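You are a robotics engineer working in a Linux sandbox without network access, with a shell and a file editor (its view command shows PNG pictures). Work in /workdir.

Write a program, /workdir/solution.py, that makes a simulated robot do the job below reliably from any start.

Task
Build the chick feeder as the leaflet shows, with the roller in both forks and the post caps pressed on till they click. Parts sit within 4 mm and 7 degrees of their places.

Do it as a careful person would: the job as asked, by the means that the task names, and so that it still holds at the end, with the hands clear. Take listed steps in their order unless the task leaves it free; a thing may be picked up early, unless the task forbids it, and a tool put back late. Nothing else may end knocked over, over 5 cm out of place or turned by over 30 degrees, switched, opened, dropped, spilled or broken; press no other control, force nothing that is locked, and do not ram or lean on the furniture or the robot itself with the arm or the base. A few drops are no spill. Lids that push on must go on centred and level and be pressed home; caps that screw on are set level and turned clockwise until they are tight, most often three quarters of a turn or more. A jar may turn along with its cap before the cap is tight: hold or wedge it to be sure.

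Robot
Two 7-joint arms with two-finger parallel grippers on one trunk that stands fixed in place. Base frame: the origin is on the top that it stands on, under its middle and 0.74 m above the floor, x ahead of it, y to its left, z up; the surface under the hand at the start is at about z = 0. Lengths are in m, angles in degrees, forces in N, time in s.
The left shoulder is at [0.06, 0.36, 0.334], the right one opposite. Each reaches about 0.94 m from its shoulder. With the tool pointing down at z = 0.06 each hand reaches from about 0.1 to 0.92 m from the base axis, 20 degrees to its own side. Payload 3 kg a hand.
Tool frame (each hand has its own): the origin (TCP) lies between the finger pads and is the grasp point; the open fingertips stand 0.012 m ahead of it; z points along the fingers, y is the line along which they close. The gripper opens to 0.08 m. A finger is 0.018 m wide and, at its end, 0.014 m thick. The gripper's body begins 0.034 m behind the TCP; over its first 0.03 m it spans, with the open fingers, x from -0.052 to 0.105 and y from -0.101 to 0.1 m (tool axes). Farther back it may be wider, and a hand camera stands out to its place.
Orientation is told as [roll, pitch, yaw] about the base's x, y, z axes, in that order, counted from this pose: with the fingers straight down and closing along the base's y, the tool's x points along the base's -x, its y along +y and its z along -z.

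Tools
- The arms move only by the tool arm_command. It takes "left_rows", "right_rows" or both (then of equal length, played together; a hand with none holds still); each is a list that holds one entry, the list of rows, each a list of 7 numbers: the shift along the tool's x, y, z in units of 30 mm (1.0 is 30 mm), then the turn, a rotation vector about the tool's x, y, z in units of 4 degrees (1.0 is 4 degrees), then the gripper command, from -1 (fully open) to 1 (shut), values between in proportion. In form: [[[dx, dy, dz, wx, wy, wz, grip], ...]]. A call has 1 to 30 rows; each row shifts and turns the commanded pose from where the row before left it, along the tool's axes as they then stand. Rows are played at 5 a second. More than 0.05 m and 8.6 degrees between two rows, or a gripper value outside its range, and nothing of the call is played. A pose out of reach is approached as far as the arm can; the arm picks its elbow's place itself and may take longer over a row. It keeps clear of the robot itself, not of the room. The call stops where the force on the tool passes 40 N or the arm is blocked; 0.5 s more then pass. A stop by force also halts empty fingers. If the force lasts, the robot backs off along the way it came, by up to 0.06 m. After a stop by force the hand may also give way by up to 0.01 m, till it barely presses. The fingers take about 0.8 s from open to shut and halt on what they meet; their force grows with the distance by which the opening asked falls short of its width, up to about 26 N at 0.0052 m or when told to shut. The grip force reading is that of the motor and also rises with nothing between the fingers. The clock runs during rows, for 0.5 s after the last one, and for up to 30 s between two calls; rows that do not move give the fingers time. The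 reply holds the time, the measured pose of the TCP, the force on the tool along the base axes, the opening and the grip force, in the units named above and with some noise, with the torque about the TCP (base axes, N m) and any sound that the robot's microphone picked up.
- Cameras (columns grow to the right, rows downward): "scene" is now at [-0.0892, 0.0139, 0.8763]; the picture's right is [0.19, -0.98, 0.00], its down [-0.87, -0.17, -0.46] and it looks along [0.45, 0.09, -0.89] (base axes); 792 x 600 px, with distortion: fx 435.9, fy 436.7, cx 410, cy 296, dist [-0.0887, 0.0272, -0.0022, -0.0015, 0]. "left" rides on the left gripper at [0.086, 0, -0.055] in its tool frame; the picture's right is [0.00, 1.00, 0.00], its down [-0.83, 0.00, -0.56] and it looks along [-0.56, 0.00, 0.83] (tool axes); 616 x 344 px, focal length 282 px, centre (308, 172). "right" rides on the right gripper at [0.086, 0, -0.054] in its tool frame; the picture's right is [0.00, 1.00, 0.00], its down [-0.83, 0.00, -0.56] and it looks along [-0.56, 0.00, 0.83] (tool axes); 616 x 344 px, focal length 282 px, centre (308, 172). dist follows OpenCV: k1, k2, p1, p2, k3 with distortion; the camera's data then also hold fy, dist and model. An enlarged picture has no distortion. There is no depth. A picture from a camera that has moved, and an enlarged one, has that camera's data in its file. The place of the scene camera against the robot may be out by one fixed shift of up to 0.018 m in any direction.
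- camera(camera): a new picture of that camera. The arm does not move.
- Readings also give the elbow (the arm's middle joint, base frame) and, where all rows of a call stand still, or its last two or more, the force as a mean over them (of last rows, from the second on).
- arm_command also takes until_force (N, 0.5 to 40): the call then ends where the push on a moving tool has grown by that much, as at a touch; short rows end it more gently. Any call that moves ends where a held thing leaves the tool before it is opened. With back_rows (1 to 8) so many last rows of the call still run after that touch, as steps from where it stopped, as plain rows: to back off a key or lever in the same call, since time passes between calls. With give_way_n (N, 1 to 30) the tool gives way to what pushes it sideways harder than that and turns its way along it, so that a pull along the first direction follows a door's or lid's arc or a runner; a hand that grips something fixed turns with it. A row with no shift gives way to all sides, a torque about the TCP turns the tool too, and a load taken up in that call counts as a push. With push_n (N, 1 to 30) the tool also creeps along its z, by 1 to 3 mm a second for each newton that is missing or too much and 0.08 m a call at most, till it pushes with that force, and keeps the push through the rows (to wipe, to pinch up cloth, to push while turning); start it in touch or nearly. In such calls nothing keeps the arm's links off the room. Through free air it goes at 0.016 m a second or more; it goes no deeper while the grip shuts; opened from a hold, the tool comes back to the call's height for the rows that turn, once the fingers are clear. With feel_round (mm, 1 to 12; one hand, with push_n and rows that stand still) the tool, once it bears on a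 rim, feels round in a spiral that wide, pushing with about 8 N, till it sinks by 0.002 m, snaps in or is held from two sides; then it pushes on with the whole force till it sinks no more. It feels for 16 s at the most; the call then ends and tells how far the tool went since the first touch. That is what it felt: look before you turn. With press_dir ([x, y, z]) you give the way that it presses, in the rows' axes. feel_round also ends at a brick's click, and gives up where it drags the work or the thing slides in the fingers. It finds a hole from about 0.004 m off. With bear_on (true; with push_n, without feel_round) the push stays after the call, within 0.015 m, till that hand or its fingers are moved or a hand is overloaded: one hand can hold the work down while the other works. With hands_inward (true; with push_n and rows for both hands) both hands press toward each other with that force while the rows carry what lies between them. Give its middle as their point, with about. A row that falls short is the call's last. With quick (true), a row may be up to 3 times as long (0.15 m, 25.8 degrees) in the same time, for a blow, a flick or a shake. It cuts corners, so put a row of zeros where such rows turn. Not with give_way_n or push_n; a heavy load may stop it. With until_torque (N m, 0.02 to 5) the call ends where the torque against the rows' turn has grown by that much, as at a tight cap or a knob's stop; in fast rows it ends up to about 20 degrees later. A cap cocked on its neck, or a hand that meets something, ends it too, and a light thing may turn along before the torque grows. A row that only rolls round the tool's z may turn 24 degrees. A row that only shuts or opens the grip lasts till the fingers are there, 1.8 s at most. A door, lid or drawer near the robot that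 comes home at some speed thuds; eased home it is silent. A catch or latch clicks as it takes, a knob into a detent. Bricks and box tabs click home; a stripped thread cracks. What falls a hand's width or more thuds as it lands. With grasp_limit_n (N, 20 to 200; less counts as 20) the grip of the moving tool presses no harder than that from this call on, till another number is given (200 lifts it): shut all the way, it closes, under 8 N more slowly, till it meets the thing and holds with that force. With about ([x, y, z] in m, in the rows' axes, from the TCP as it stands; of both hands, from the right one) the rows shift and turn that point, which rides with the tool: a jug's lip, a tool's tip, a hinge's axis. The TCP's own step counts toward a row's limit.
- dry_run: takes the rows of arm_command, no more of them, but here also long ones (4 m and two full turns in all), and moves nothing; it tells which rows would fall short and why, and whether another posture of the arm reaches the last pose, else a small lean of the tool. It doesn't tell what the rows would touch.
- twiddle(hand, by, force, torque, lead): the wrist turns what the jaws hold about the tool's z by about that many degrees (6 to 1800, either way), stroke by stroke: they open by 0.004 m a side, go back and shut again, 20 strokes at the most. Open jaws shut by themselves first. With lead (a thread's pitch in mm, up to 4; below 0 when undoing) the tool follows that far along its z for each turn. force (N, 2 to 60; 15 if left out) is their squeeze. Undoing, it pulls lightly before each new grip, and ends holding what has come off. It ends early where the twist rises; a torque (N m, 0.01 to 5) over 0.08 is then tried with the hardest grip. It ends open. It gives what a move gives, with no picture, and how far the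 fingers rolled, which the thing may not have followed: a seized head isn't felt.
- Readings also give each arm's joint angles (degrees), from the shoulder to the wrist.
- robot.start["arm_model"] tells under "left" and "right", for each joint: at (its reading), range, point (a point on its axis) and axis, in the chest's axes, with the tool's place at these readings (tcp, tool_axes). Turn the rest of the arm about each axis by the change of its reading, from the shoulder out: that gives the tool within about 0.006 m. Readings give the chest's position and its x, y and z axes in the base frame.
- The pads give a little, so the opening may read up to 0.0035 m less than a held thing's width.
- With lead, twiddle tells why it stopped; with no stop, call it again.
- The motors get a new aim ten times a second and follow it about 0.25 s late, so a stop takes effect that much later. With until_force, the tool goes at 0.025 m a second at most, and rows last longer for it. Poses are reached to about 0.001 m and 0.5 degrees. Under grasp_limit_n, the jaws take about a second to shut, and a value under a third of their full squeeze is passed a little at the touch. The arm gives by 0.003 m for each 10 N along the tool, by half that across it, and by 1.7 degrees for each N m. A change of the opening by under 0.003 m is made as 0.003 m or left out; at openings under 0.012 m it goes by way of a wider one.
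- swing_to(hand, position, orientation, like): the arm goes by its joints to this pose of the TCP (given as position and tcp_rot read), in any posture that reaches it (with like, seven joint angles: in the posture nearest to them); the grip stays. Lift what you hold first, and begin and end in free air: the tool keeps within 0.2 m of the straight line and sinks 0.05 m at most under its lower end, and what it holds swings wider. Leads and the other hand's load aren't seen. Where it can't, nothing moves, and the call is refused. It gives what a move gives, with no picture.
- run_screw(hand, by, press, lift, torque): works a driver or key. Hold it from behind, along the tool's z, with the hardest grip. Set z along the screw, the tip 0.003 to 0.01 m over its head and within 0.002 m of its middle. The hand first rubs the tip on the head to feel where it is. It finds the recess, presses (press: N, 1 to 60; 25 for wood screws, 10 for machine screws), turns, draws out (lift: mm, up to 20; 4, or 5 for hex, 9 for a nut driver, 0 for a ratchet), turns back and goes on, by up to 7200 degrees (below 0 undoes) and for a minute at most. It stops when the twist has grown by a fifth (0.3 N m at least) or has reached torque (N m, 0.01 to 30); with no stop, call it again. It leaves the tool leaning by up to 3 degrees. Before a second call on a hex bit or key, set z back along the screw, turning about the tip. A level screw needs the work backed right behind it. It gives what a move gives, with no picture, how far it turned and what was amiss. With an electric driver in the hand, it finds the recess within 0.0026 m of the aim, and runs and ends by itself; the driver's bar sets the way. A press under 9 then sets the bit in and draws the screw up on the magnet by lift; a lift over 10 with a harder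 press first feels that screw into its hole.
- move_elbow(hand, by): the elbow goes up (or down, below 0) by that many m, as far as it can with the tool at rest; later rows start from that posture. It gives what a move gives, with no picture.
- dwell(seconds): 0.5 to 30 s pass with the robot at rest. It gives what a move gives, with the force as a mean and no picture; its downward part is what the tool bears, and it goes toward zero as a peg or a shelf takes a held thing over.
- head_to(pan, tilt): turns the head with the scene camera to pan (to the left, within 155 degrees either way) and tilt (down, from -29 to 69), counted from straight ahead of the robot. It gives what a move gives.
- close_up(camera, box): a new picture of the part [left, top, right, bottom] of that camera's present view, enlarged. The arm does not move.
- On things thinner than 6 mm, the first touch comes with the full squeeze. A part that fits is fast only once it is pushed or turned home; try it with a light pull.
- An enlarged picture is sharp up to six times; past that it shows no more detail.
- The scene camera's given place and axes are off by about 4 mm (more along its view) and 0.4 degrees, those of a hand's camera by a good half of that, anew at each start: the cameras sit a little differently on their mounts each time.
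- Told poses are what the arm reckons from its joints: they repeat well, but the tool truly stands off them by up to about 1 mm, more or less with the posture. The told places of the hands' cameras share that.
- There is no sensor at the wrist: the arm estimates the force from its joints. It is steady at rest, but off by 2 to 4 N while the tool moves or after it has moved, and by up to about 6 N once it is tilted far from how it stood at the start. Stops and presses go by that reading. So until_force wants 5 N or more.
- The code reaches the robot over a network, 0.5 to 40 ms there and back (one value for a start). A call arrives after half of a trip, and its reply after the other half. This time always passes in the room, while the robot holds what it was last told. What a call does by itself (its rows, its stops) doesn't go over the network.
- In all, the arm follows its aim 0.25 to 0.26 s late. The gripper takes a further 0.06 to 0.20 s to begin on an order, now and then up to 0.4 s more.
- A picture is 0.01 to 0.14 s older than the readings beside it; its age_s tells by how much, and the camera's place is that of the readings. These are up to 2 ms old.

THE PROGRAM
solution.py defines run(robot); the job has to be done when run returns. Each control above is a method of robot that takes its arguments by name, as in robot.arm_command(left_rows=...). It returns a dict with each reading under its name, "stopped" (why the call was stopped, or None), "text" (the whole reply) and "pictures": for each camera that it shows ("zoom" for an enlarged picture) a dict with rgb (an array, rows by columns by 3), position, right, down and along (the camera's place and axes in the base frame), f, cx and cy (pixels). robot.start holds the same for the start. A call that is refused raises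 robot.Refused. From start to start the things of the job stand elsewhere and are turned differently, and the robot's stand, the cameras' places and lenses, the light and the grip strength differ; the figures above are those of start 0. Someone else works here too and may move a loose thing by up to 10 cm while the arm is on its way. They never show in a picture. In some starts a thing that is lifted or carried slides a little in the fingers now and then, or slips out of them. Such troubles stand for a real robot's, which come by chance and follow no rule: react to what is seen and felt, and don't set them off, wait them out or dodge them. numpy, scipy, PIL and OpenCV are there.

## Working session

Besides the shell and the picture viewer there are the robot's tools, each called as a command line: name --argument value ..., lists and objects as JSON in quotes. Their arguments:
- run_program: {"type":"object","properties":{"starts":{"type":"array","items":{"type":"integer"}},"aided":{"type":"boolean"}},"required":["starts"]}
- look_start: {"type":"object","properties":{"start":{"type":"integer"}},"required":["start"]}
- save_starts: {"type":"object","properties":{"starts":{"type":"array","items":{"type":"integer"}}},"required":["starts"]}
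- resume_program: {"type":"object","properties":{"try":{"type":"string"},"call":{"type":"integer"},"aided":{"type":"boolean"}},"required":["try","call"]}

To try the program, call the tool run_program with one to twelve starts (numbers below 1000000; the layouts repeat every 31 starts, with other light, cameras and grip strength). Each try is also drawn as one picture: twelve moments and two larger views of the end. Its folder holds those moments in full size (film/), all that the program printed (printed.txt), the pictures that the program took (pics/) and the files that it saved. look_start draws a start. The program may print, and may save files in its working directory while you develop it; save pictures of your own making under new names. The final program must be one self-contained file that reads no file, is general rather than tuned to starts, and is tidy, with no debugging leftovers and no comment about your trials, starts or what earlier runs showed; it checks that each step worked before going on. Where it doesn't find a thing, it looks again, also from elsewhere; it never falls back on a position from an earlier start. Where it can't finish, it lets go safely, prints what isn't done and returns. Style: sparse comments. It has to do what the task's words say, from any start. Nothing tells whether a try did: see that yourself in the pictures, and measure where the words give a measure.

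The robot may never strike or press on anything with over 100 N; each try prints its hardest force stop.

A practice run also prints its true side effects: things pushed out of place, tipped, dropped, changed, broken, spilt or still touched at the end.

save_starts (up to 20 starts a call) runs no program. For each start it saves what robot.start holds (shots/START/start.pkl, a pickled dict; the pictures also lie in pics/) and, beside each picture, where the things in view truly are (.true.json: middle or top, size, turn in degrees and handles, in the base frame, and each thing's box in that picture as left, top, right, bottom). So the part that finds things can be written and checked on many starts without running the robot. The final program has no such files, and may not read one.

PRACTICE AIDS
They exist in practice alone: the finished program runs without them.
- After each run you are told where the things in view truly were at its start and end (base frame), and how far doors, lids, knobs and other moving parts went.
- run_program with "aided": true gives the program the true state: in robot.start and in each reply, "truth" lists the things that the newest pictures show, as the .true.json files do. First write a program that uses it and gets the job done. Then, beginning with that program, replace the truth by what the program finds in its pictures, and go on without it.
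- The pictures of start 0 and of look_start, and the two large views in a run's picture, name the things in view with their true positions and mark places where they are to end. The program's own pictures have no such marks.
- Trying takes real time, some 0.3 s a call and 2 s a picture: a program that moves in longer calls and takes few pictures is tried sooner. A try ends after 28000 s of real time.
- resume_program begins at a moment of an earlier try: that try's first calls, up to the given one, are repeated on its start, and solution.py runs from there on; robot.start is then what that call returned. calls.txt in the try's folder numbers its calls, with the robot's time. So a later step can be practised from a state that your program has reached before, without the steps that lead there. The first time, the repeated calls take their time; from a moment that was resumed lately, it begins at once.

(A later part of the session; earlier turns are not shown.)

```bash
cd /workdir && sed -n 300,600p src/h_job.py
```

```text
        view = self.peek([self.rig.other(hand)], points, 0.25, [side, side + 180], slant=55, come_back=True)
        return [view] if view else []

    def measure(self, hand, step, watched=False):
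        """Looks at the held part and at its place from the hand, the head and perhaps the other hand."""
        rig, room, shape = self.rig, self.room, step.shape
        views = self.watch(hand, step) if watched else []
        T = hand.T @ hand.hold
        views[:0] = rig.look(hand.name), rig.close_up(np.vstack([carry(T, shape.corners), carry(room.base, BASE.corners)]))
        others = room.beside_base() + [(shape, T)]
        was = room.base
        room.base = Fit(BASE, was, spread((0.7, 0.7, 0.2), (0.05, 0.05, 0.15)), views[:1], others, tries=30).T
        for view in views[1:]:
            self.anchor(view, [(shape, T)])
        for part in (part for part in room.parts if part.built):
            part.T = room.base @ inverse(was) @ part.T
        taker = self.taker(step)
        if taker:
            cov = spread((0.6, 0.6, 0.3), (0.05, 0.05, 0.3) if taker.shape is TROUGH else (0.3, 0.3, 0.7))
            taker.part.T = Fit(taker.shape, self.seat(taker), cov, views, room.things(taker.part) + [(shape, T)], tries=30).T
        fit = self.in_fingers(hand, views)
        if fit.support < 0.35:
            raise Trouble(f"the {shape.name} cannot be made out in the fingers")
        hand.hold = inverse(hand.T) @ fit.T

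    def in_fingers(self, hand, views):
        """The best fit of the held part, which may have slid or tipped."""
        shape, fits = hand.part.shape, []
        edge_on = hand.width < 0.01 and len(views) < 3  # only a view from the side tells how a thin part has slid
        for doubt, tipped in ((0.5, 0), (2, 0), (6, 0), (12, 0), (6, 14), (6, -14), (6, 28), (6, -28)):
            if len(fits) > 2 and (edge_on or max(fit.support for fit in fits) > 0.62):
                break
            T, slip = hand.T @ spin(y=tipped) @ hand.hold, 0.3 if edge_on else doubt
            cov = spread((slip, 0.3, slip), (2 + doubt if shape is HOOP else 0.3, min(slip, 6), 0.4), hand.T)
            arm = lever(T[:3, 3] - hand.T[:3, 3])
            fits.append(Fit(shape, T, arm @ cov @ arm.T, views, self.room.things(), tries=int(30 + 40 * doubt)))
        return next(fit for fit in fits if fit.support > max(f.support for f in fits) - 0.03)

    def mouth(self, hand, step):
        """The pose in which the held part starts to go in."""
        return raised(self.seat(step, hand.T @ hand.hold), step.entry)

    def bring(self, hand, T):
        """Moves the held part to the pose T, finely."""
        target = T @ inverse(hand.hold)
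        distance, angle = apart(hand.T, target)
        if (distance < 3 * MM and angle < 2) or not self.rig.glide(hand, target, step=0.005, until_force=8):
            self.rig.trim(hand, target, hand.hold[:3, 3])

    def height(self, hand, step):
        return (hand.T @ hand.hold)[2, 3] - self.seat(step)[2, 3]

    def lower(self, hand, step, to, force=6):
        """Lowers the held part to that height above its place. Tells whether it touched on the way."""
        down = self.height(hand, step) - to
        return bool(self.rig.glide(hand, raised(hand.aim, -down), step=0.0012, until_force=force))

    def hook(self, hand, step, side):
        """From a touch on the rim: dips one corner of a square part, draws it against its mate, sets the part straight."""
        mouth = raised(self.mouth(hand, step), self.height(hand, step) - step.entry)
        outward = np.array([np.sign(mouth[:3, 0] @ (mouth - self.room.base)[:3, 3]), side, 0])
        corner = 13 * MM * outward * (1 if step.shape is POST else -1)

        def tilted(aside, depth, angle):
            lean = pose(corner + (aside * outward - depth * UP) * MM, turn(unit(np.cross(UP, corner)) * angle * DEG))
            return mouth @ lean @ shift(*-corner) @ inverse(hand.hold)

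        self.rig.glide(hand, raised(hand.aim, 4 * MM))
        self.rig.glide(hand, tilted(-2, -3, 14), step=0.01)
        self.rig.trim(hand, tilted(-2, -3, 14), hand.hold[:3, 3])
        for stage in ((-2, 3.3, 14), (2, 3.3, 14), (2.3, 3.6, 7), (2.3, 4.2, 0), (0, 4.6, 0)):
            if self.rig.glide(hand, tilted(*stage), step=0.004, until_force=8):
                return

    def enter(self, hand, step, attempt):
        """Gets the held part a little way in. Tells whether it went."""
        def blocked():
            return self.height(hand, step) > step.entry - 3.3 * MM

        self.bring(hand, raised(self.mouth(hand, step), 3 * MM))
        if self.lower(hand, step, step.entry - 6 * MM) and step.shape in (TROUGH, DIVIDER, HOOP):
            self.rig.feel(hand, push_n=10, feel_round=3 + attempt // 2)
        elif blocked() and step.shape in (POST, CAP):
            self.hook(hand, step, (-1) ** attempt)
        return not blocked()

    def insert(self, hand, step):
        rig = self.rig
        for attempt in range(ATTEMPTS):
            self.measure(hand, step)
            self.bring(hand, raised(self.mouth(hand, step), 4 * MM))
            hand.way_out = raised(hand.aim, 0.01)
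            self.measure(hand, step, watched=attempt > 0)
            rig.heard = ""
            if self.enter(hand, step, attempt):
                self.lower(hand, step, -3 * MM, force=10)
                if step.shape is CAP and self.height(hand, step) < 3.5 * MM:
                    rig.glide(hand, raised(hand.aim, -12 * MM), step=0.001, until_force=24)
                if step.shape is CAP and rig.clicked():
                    return
                self.measure(hand, step)
                if self.seated(step, hand.T @ hand.hold, 7 if step.shape is HOOP else 4):
                    return
            rig.glide(hand, raised(hand.aim, step.entry + 6 * MM - self.height(hand, step)), step=0.005)
        raise Trouble(f"the {step.shape.name} does not go in")

    def press(self, hand, step):
        """Presses a cap home with the shut fingertips."""
        rig = self.rig
        top = shift(*carry(self.seat(step), (0, 0, 18 * MM)) + UP * 12 * MM) @ spin(z=heading_of(hand.T) + 180) @ POINTING_DOWN
        rig.jaws(hand, 0)
        for force in (28, 36):
            rig.go(hand, raised(top, 0.01))
            rig.trim(hand, raised(top, 0.01))
            rig.glide(hand, raised(top, -0.014), step=0.001, until_force=force)
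            if rig.clicked():
                break
        else:
            print("A cap sits on its post, but no click was heard.")
        rig.go(hand, raised(top, 0.06))

    def let_go(self, hand):
        part, hand.part = hand.part, None
        part.T, part.held, part.rest = hand.T @ hand.hold, False, None
        hand.way_out = raised(hand.aim, 0.06, hand.way)
        self.rig.jaws(hand, hand.held_width + 14 * MM)
        self.rig.go(hand, hand.way_out, step=0.015)
        hand.way_out = None
        return part

    def carry_to(self, hand, seats, height):
        """Takes the held part to that height over the first of the seats that it can be brought to."""
        solids, other = self.room.solids(), self.rig.other(hand).body()
        for give, seat in itertools.product((0.0, 3 * MM), seats):
            T = seat @ inverse(hand.hold)
            found = self.planner.approach(hand, T, hand.width + 12 * MM, solids, other, height, give)
            if found:
                _, hand.way, q = found
                self.travel(hand, raised(T, height, hand.way), q)
                return seat
        raise Blocked(f"the {hand.part.shape.name} cannot be brought to its place")

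    def set_down(self, hand, spots):
        spot = self.carry_to(hand, spots, 0.04)
        above = hand.aim
        self.rig.glide(hand, raised(spot @ inverse(hand.hold), -4 * MM), step=0.002, until_force=6)
        if (hand.T @ hand.hold)[2, 3] > spot[2, 3] + 8 * MM:
            self.rig.go(hand, above)
            raise Blocked(f"the {hand.part.shape.name} met something on its way down")
        if apart(spot, hand.part.T)[0] > 0.02:
            hand.part.failed = []
        part = self.let_go(hand)
        part.rest = LOOKS[part.shape].rests[0]

    # ---- the steps

    def seats(self, step):
        return [self.seat(step) @ twin for twin in step.shape.twins if twin[2, 2] > 0]

    def fetch(self, part, step, to_come=()):
        """Moves a part that is hard to get at to the open table. Tells whether there was a way."""
        spots = self.planner.free_spots(part, self.seats(step), step.hover, to_come)
        plan = self.planner.plan(part, spots, 0.04, fine=False)
        if plan:
            self.pick(plan)
            self.set_down(plan.hand, [plan.seat] + spots)
        return bool(plan)

    def look_ahead(self):
        """Moves the roller and the caps aside in good time where the growing feeder would shut them in."""
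        for shape in (ROLLER, CAP):
            index = [step.shape for step in self.steps].index(shape)
            step, to_come = self.steps[index], [(s.shape, self.seat(s)) for s in self.steps[:index]]
            for part in self.room.loose(shape):
                if not part.handy and len(part.failed) < 3 and not self.steps[index - 1].part:
                    plan = self.planner.plan_ahead(part, self.seats(step), step.hover, to_come)
                    part.handy = bool(plan and plan.cost < 6) or self.fetch(part, step, to_come)

    def choose(self, step):
        """A plan for the step, if need be after moving a part to where it is easier to take."""
        for _ in range(3):
            parts = sorted(self.room.loose(step.shape), key=lambda p: np.linalg.norm(p.middle - self.seat(step)[:3, 3]))
            plans = (self.planner.plan(part, self.seats(step), step.hover) for part in parts)
            plans = list(itertools.islice(filter(None, plans), 2))
            if plans:
                return min(plans, key=lambda plan: plan.cost)
            if not any(self.fetch(part, step) for part in parts):
                break
        raise Trouble(f"no {step.shape.name} was found that can be taken")

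    def build(self, step):
        self.look_ahead()
        plan = self.choose(step)
        hand = plan.hand
        self.pick(plan)
        self.carry_to(hand, [plan.seat] + self.seats(step), step.hover)
        self.insert(hand, step)
        part = self.let_go(hand)
        if step.shape is CAP and not self.rig.clicked():
            self.press(hand, step)
        seat = self.seat(step, part.T)
        fit = Fit(step.shape, seat, spread(1.5, 2.0 if step.shape is HOOP else 0.7), [self.rig.look(hand.name)],
                  self.room.things(part))
        part.T = fit.T
        if step.shape is CAP and self.rig.clicked():
            part.T = seat
        elif fit.support < 0.3 or not self.seated(step, fit.T, 4):
            raise Trouble(f"the {step.shape.name} did not stay in its place")
        part.built, step.part = True, part

    def put_away(self, hand):
        """Puts what the hand holds back where it was, or else on the open table."""
        part = hand.part
        step = next(s for s in self.steps if s.shape is part.shape and not s.part)
        try:
            self.set_down(hand, [part.T])
        except Blocked:
            self.set_down(hand, self.planner.free_spots(part, self.seats(step), step.hover))

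    def free(self, hand):
        """Takes the hand out of where it is and empties it."""
        if hand.part and hand.empty():
            hand.part.T = hand.T @ hand.hold
            self.forget(hand.part)
            hand.part = None
        if hand.way_out is not None:
            if not hand.part:
                self.rig.jaws(hand, max(hand.width + 12 * MM, OPEN * (1 - hand.grip) / 2))
            self.rig.glide(hand, hand.way_out, step=0.006)
            hand.way_out = None
        if hand.part:
            self.put_away(hand)

    def lay_down(self, hand):
        """Lowers what the hand still holds until it rests on something, and lets go."""
        if hand.part:
            self.rig.glide(hand, raised(hand.aim, -hand.T[2, 3]), step=0.005, until_force=6)
            self.let_go(hand)

    def complete(self, step):
        for attempt in range(ATTEMPTS):
            try:
                if attempt:
                    for hand in self.rig.hands:
                        self.free(hand)
                    self.review()
                return self.build(step)
            except Trouble:
                if attempt == ATTEMPTS - 1:
                    raise

    def work(self):
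        self.survey()
        for step in self.steps:
            self.complete(step)

    def leave(self):
        """Ends with both hands empty and clear of the work."""
        for action, hand in itertools.product((self.free, self.lay_down, self.park), self.rig.hands):
            try:
                action(hand)
            except (Trouble, self.rig.robot.Refused) as trouble:
                print(f"While clearing the hands: {trouble}.")


def run(robot):
    job = Job(robot)
    try:
        job.work()
    except (Trouble, robot.Refused) as trouble:
        print(f"Stopped: {trouble}.")
    job.leave()
    undone = [step.shape.name for step in job.steps if not step.part]
    print(f"Not done: {', '.join(undone)}." if undone else "The feeder is built.")
```

```bash
cd /workdir && cat dev/dbg.py && cat dev/build.sh dev/s.sh dev/res.sh dev/load.py dev/off.py dev/lg.py dev/ed.py && ls dev && ls runs | tail -15
```

```text
import pickle,time,traceback
LOG=[]; TXT=open('log.txt','w'); STATE={}
def say(*a): print(*a,file=TXT,flush=True)
def f3(v,k=1000,n=1): return '['+' '.join('%.*f'%(n,x*k) for x in v)+']'
def fT(T): return f3(T[:3,3])+f3(Rotation.from_matrix(T[:3,:3]).as_euler('xyz',degrees=True),1)
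def fd(A,B): d=offset(A,B); return f3(d[:3],1000,2)+f3(d[3:],1/DEG,2)
class Spy:
    def __init__(s,robot): s.r=robot; s.start=robot.start; s.Refused=robot.Refused; s.n=0; s.t=0
    def __getattr__(s,name):
        f=getattr(s.r,name)
        def call(**kw):
            s.n+=1
            try: r=f(**kw)
            except s.r.Refused as e: say('  #%d REFUSED'%s.n,name,kw if name!='arm_command' else '',e); raise
            s.t=r.get('time_s',s.t); job=STATE['job']
            if name in('camera','close_up'):
                p=list(r['pictures'].values())[0]; q=dict(p); q['jpg']=cv2.imencode('.png',q.pop('rgb'),[cv2.IMWRITE_PNG_COMPRESSION,1])[1]
                hs={h.name:h for h in job.rig.hands}
                if kw['camera'] in hs: q['position']=carry(hs[kw['camera']].T,hs[kw['camera']].lens)
                LOG.append(dict(q,cam=kw['camera'],tag=STATE.get('tag',''),truth=r.get('truth'),call=s.n,mend=dict(job.rig.mounts.mend),balance=dict(job.rig.balance),
                    hands={h.name:(h.T.copy(),h.width,h.q,h.part and h.part.shape.name,h.hold) for h in job.rig.hands},
                    base=job.room and job.room.base,parts=job.room and [(p.shape.name,p.T,p.built,p.held) for p in job.room.parts]))
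                STATE['truth']=r.get('truth')
            elif name in('arm_command','swing_to'):
                h=kw.get('hand') or ('left' if 'left_rows' in kw else 'right'); opt={k:v for k,v in kw.items() if not k.endswith('rows') and k not in('hand','position','orientation','like','press_dir')}
                ex=[l for l in r['text'].split('\n') if not l.startswith(('left_','right_','chest','head','time_s','stopped','right joints','left joints','truth'))]
                if name=='swing_to':
                    d=np.abs(np.array(r[h+'_joint angles'])-kw['like']).max()
                    if d>8: ex.append('posture off %.0f: %s vs %s'%(d,r[h+'_joint angles'],np.round(kw['like'])))
                if r['stopped'] or opt or ex: say('  #%d t=%.0f %s %s'%(s.n,s.t,name[:5],h[0]),opt,f3(r[h+'_position']),'F',r[h+'_wrist_force'],'w',r[h+'_gripper_width'],(r['stopped'] or '')[:100],str(ex)[:260] if ex else '')
            return r
        return call
def wrap(cls,name,before=None,after=None):
    f=getattr(cls,name)
    def g(self,*a,**k):
        if before: before(self,*a,**k)
        r=f(self,*a,**k)
        if after: after(self,r,*a,**k)
        return r
    setattr(cls,name,g)
def tag(t): STATE['tag']=t
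def true_of(shape,T):
    names={'trough':'feed trough','hoop':'wire hoop','divider':'trough divider','post':'forked post','roller':'guard roller','cap':'post cap','base':'feeder base'}
    c=carry(T,(0,0,.048) if shape is HOOP else shape.middle); xs=[x for x in STATE.get('truth') or [] if x['name']==names[shape.name]]
    if not xs: return ''
    x=min(xs,key=lambda x:np.linalg.norm(x['centre']-c)); return 'err%s tilt %s'%(f3(c-x['centre']),x['tilt'])
def plan_text(pl):
    g=pl.grasp; return '%s %s cost %.1f tool %s part %s'%(pl.part.shape.name,pl.hand.name,pl.cost,fT(g.T@POINTING_DOWN),fT(pl.part.T))
wrap(Job,'pick',lambda j,pl:(tag('pick '+pl.part.shape.name),say('#%d t=%.0f PICK'%(j.rig.robot.n,j.rig.robot.t),plan_text(pl))),lambda j,r,pl:say('  held',f3([pl.hand.width]),'hold vs nominal',fd(inverse(pl.grasp.shut),pl.hand.hold)))
wrap(Job,'sight',lambda j,h,p,*a,**k:STATE.update(was=p.T),lambda j,r,h,p,*a,**k:say('  sight pic',len(LOG)-1,'%.2f %.2f'%(r.supports[-1],r.lengthwise),fd(STATE['was'],p.T),true_of(p.shape,p.T)))
FITS=[]
wrap(Fit,'__init__',None,lambda f,r,*a,**k:(FITS.append(f),len(FITS)>20 and FITS.pop(0)))
wrap(Job,'in_fingers',lambda *a:FITS.clear(),lambda j,r,*a:STATE.update(fit=r,fits=list(FITS)))
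def after_measure(j,_,h,step,*a,**k):
    fit=STATE['fit']; T=h.T@h.hold; say('  measure pic',len(LOG)-len(fit.supports),'sup',f3(fit.supports,1,2),f3([f.support for f in STATE['fits']],100,0),'dhold',fd(h.T@STATE['was'],T),'vs seat',fd(j.seat(step,T),T),'dbase',f3(offset(STATE['b'],j.room.base)[:3],1000,2),true_of(step.shape,T))
wrap(Job,'measure',lambda j,h,step,*a,**k:(tag('measure '+step.shape.name),STATE.update(was=h.hold,b=j.room.base)),after_measure)
wrap(Job,'lower',None,lambda j,r,h,step,*a,**k:say('  lower ->%.1f (entry %.0f)'%(j.height(h,step)*1000,step.entry*1000),r))
wrap(Job,'build',None,lambda j,r,step:step.part and say('  BUILT',step.shape.name,'%.2f'%FITS[-1].support,fd(j.seat(step,step.part.T),step.part.T),true_of(step.shape,step.part.T)))
wrap(Job,'survey',None,lambda j,r:say('SURVEY t=%.0f base'%j.rig.robot.t,fT(j.room.base),[p.shape.name[0] for p in j.room.parts],{c:fT(m) for c,m in j.rig.mounts.mend.items()},[s[0][0] for s in j.rig.mounts.sightings]))
ALL={s.name:s for s in (BASE,TROUGH,DIVIDER,HOOP,POST,ROLLER,CAP,LEAFLET,STAND)}; ALL.update({'rack '+k.name:v for k,v in RACKS.items()}); NAME={v:k for k,v in ALL.items()}
def save_state(j):
    r=j.room; st=dict(low=r.low,high=r.high,base=r.base,fixed=[(NAME.get(s,s.boxes),T) for s,T in r.fixed],parts=[dict(vars(p),shape=p.shape.name,failed=[]) for p in r.parts],
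        steps=[r.parts.index(s.part) if s.part else None for s in j.steps],mounts=vars(j.rig.mounts),balance=j.rig.balance,n=j.rig.robot.n,t=j.rig.robot.t,lens=[h.lens for h in j.rig.hands],hands=[(h.aim,h.grip) for h in j.rig.hands])
    pickle.dump(st,open('state_%d.pkl'%j.rig.robot.n,'wb'))
def load_state(j,st):
    rig=j.rig; j.room=r=Room(rig.trunk,st['low'],st['high']); j.planner=Planner(rig,r); r.base=st['base']; r.fixed=[(ALL[n] if isinstance(n,str) else Shape('fixture',n),T) for n,T in st['fixed']]
    for d in st['parts']:
        p=Part(ALL[d['shape']],d['T'],None); p.rest=None if d['built'] else LOOKS[p.shape].rests[0]; vars(p).update(d,shape=p.shape); r.parts.append(p)
    for s,i in zip(j.steps,st['steps']): s.part=None if i is None else r.parts[i]
    vars(rig.mounts).update(st['mounts']); rig.balance=st['balance']; rig.robot.n=st['n']
    for h,(a,g) in zip(rig.hands,st['hands']): h.aim,h.grip=a,g
    for h,l in zip(rig.hands,st['lens']): h.lens=l
    rig.head=rig.look('scene')
wrap(Job,'build',lambda j,step:save_state(j))
wrap(Job,'watch',None,lambda j,r,h,step:say('  watch',len(r),'t=%.0f'%j.rig.robot.t))
wrap(Job,'enter',None,lambda j,r,h,step,a:say('  enter',a,r,'%.1f'%((j.height(h,step)-step.entry)*1000)))
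wrap(Job,'fetch',lambda j,p,*a:say('FETCH',p.shape.name,fT(p.T)),lambda j,r,p,*a:say('  fetched',r,fT(p.T)))
wrap(Job,'review',lambda j:tag('review'),lambda j,r:say('  REVIEWED t=%.0f pic %d'%(j.rig.robot.t,len(LOG)),[(p.shape.name,f3(p.T[:3,3],n=0)) for p in j.room.parts if not p.built and p.shape is not HOOP],'missing',[s.name for s in GRASPS if j.missing(s)]))
_init=Trouble.__init__
def _ti(self,*a): _init(self,*a); say('  !!',type(self).__name__,*a)
Trouble.__init__=_ti
_Jinit=Job.__init__
def _ji(self,robot): STATE['job']=self; _Jinit(self,robot)
Job.__init__=_ji
_run=run
def run(robot):
    spy=Spy(robot); t=time.time()
    if 'RESUMES' in globals():
        spy.start=dict(robot.start,**robot.dwell(seconds=0.5)); spy.start['pictures']={n:dict(position=(0,0,0)) for n in HANDS}
        STATE['resume']=R=min(RESUMES,key=lambda R:abs(R['t']-spy.start['time_s'])/300+sum(np.linalg.norm(a[:3,3]-spy.start[n+'_position']) for n,(a,g) in zip(HANDS,R['hands']))*10); R['n']+=1
    try: _run(spy)
    except Exception: say(traceback.format_exc()); print(traceback.format_exc()[-70:])
    finally:
        pickle.dump(LOG,open('log.pkl','wb')); say('END t=%.0f calls %d real %.0f cpu %.0f'%(spy.t,spy.n,time.time()-t,time.process_time()))
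#!/bin/sh
# build.sh [extra files...] : src + extras -> solution.py
cd /workdir && cat src/*.py "$@" > solution.py && python3 -m py_compile solution.py && rm -rf __pycache__
#!/bin/sh
# s.sh RUNPREFIX : short summary of each log of that call
for d in /workdir/runs/$1*/; do echo "== $(basename $d) built $(grep -c BUILT $d/log.txt) snaps $(grep -c snap $d/log.txt) $(tail -1 $d/log.txt)"; grep -E "!!|REFUSED|FETCH|fetched|Error|enter [1-9]|enter . False|thud|missing \['" $d/log.txt | sed 's/^ *//' | cut -c1-${W:-110} | uniq -c | sed 's/^ *1 / /' | head -${N:-10}; done
#!/bin/sh
# res.sh "RUN:CALL RUN:CALL ..." [extras] : logging build that goes on from runs/RUN/state_CALL.pkl (picked by the robot's time)
cd /workdir
python3 - $1 > /tmp/blob.py <<'P'
import sys,base64,pickle,re
sts=[]
for a in sys.argv[1:]:
    run,call=a.split(':'); st=pickle.load(open(f'runs/{run}/state_{call}.pkl','rb'))
    st['t']=float(re.search(r'#%s t=(\d+)'%call,open(f'runs/{run}/log.txt').read()).group(1)) if 't' not in st else st['t']; sts.append(st)
print("\nimport base64\nRESUMES=pickle.loads(base64.b64decode(%r))\nJob.survey=lambda j: load_state(j,STATE['resume'])"%base64.b64encode(pickle.dumps(sts)))
P
shift; dev/build.sh dev/dbg.py /tmp/blob.py "$@"
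import glob,os,pickle,numpy as np,cv2
from PIL import Image
_src=sorted(glob.glob('/workdir/src/*.py'))
for _f in _src: exec(compile(open(_f).read(),_f,'exec'),globals())
from mont import mont
np.set_printoptions(precision=3,suppress=True,linewidth=170)
def draw(view,shape,T,others=(),im=None,col=(255,0,255),gain=1.0):
    im=np.clip(view.rgb*float(gain),0,255).astype(np.uint8) if im is None else im
    e=Edges(shape,T,[view],spread(0.1,0.01),others)
    if len(e.points):
        px,_=view.project(e.points)
        for p in px: cv2.circle(im,(int(round(p[0]*16)),int(round(p[1]*16))),12,col,-1,cv2.LINE_AA,4)
    return im
def show(ims,cols=2,sc=1.0,name='/workdir/dev/m.png'):
    M=mont(ims,cols)
    if sc!=1: M=cv2.resize(M,None,fx=sc,fy=sc,interpolation=cv2.INTER_CUBIC if sc>1 else cv2.INTER_AREA)
    Image.fromarray(M).save(name)
def fmt(T):
    return '%s %s'%(np.round(T[:3,3]*1000,2),np.round(Rotation.from_matrix(T[:3,:3]).as_euler('xyz',degrees=True),2))
def sd(C): return np.round(np.sqrt(np.diag(C))/np.r_[[MM]*3,[DEG]*3],2)
from lg import *
import re
class FakeRobot:
    Refused=Exception
    def __init__(s,st): s.start=st
ALL={s.name:s for s in (BASE,TROUGH,DIVIDER,HOOP,POST,ROLLER,CAP,LEAFLET,STAND)}; ALL.update({'rack '+k.name:v for k,v in RACKS.items()})
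def job_at(run,pic,L=None):
    """the job as it stood at that logged picture"""
    L=L or logof(run); e=L[pic]; d=sorted(glob.glob(f'/workdir/runs/{run}*/log.pkl'))[-1][:-7]
    calls=sorted(int(re.findall(r'state_(\d+)',f)[0]) for f in glob.glob(d+'state_*.pkl')); c=max([x for x in calls if x<=e['call']] or calls[:1])
    st=pickle.load(open(d+'state_%d.pkl'%c,'rb'))
    j=Job(FakeRobot(start(0))); rig=j.rig; j.room=r=Room(rig.trunk,st['low'],st['high']); j.planner=Planner(rig,r); r.base=e['base']; r.fixed=[(ALL[n] if isinstance(n,str) else Shape('fixture',n),T) for n,T in st['fixed']]
    for n,T,b,h in e['parts']:
        p=Part(ALL[n],T,None); p.rest=None if b else LOOKS[p.shape].rests[0]; p.built,p.held=b,h; r.parts.append(p)
        if b: min((s for s in j.steps if s.shape is p.shape),key=lambda s:apart(r.base@s.place,T)[0]).part=p
    for h in rig.hands:
        h.T,h.width,h.q,n,h.hold=e['hands'][h.name]; h.aim=h.T
        h.part=next((p for p in r.parts if p.held and p.shape.name==n),None)
    vars(rig.mounts).update(st['mounts']); rig.balance=st['balance']
    return j
from truth import *
import sys
SH={s.name:s for s in (BASE,TROUGH,DIVIDER,HOOP,POST,ROLLER,CAP)}
_arms=None
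def logof(run):
    d=sorted(glob.glob(f'/workdir/runs/{run}*/log.pkl'))[-1]; return pickle.load(open(d,'rb'))
def viewof(e):
    global _arms
    if _arms is None:
        st=start(0); chest=pose(st["chest position"], np.array(st["chest axes"]).T); _arms={n:Arm(st['arm_model'][n],chest) for n in HANDS}
    p=dict(e,rgb=cv2.imdecode(e['jpg'],1)); cam=e['cam']; B=[(MAST,np.eye(4))]+[(FOOT,shift(0.06,y)) for y in(-.36,.36)]
    for n,(T,w,q,_,_) in e['hands'].items():
        B+=hand_at(T,w,boom=cam!=n)
        if cam!=n: B+=[(KNUCKLE,shift(*b)) for b in _arms[n].place(q[None])[1][0]]
    return View(p,cam,e['mend'][cam],B,e['balance'].get(cam,1.0))
def things_of(e):
    P=[(SH[n],T) for n,T,b,h in e['parts'] or [] if not h]+([(BASE,e['base'])] if e['base'] is not None else [])
    H=[(SH[n],T@hold) for T,w,q,n,hold in e['hands'].values() if n]
    return P,H
if __name__=='__main__':
    L=logof(sys.argv[1]); ims=[]; over=sys.argv[2][-1]=='o'
    for k in sys.argv[4:]:
        e=L[int(k)]; v=viewof(e); im=v.rgb.copy(); P,H=things_of(e)
        if over:
            for sh,T in P+H: im=draw(v,sh,T,[x for x in P+H if x[1] is not T],im,(255,255,0) if any(T is t for _,t in H) else (255,0,255))
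        if im.shape[0]>400: im=cv2.resize(im,None,fx=400/im.shape[0],fy=400/im.shape[0],interpolation=cv2.INTER_AREA)
        cv2.putText(im,k+' '+e['tag'],(5,20),0,0.6,(255,255,0),1); ims.append(im)
    show(ims,int(sys.argv[2].rstrip('o')),float(sys.argv[3]))
def edit(p,pairs):
    p='/workdir/'+p; s=open(p).read()
    for a,b in pairs:
        assert s.count(a)==1,(p,s.count(a),a)
        s=s.replace(a,b)
    open(p,'w').write(s)
def between(p,a,b,new):
    p='/workdir/'+p; s=open(p).read(); i=s.index(a); j=s.index(b,i) if b else len(s)
    open(p,'w').write(s[:i]+new+s[j:])
build.sh
dbg.py
ed.py
exlib.py
l.sh
lg.py
load.py
m.png
m1.png
m2.png
m3.png
ml.py
mont.py
mp.py
ms
mset.py
off.py
plot.py
rect.py
res.sh
s.sh
t1.py
t10.py
t11.py
t12.py
t13.py
t14.py
t15.py
t16.py
t17.py
t18.py
t19.py
t2.py
t20.py
t21.py
t22.py
t23.py
t24.py
t25.py
t3.py
t30.py
t31.py
t32.py
t33.py
t34.py
t35.py
t36.py
t4.py
t40.py
t41.py
t42.py
t43.py
t44.py
t5.py
t6.py
t7.py
t8.py
t9.py
top.py
tr.sh
truth.py
x1.py
x2.py
x3.py
x4.py
x5.py
x6.py
x7.py
x8.py
x9.py
xh.py
z1.py
033_start69
033_start81
033_start82
034_start65
034_start67
034_start70
034_start71
034_start72
034_start73
034_start74
034_start75
034_start76
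034_start77
034_start78
034_start82
```

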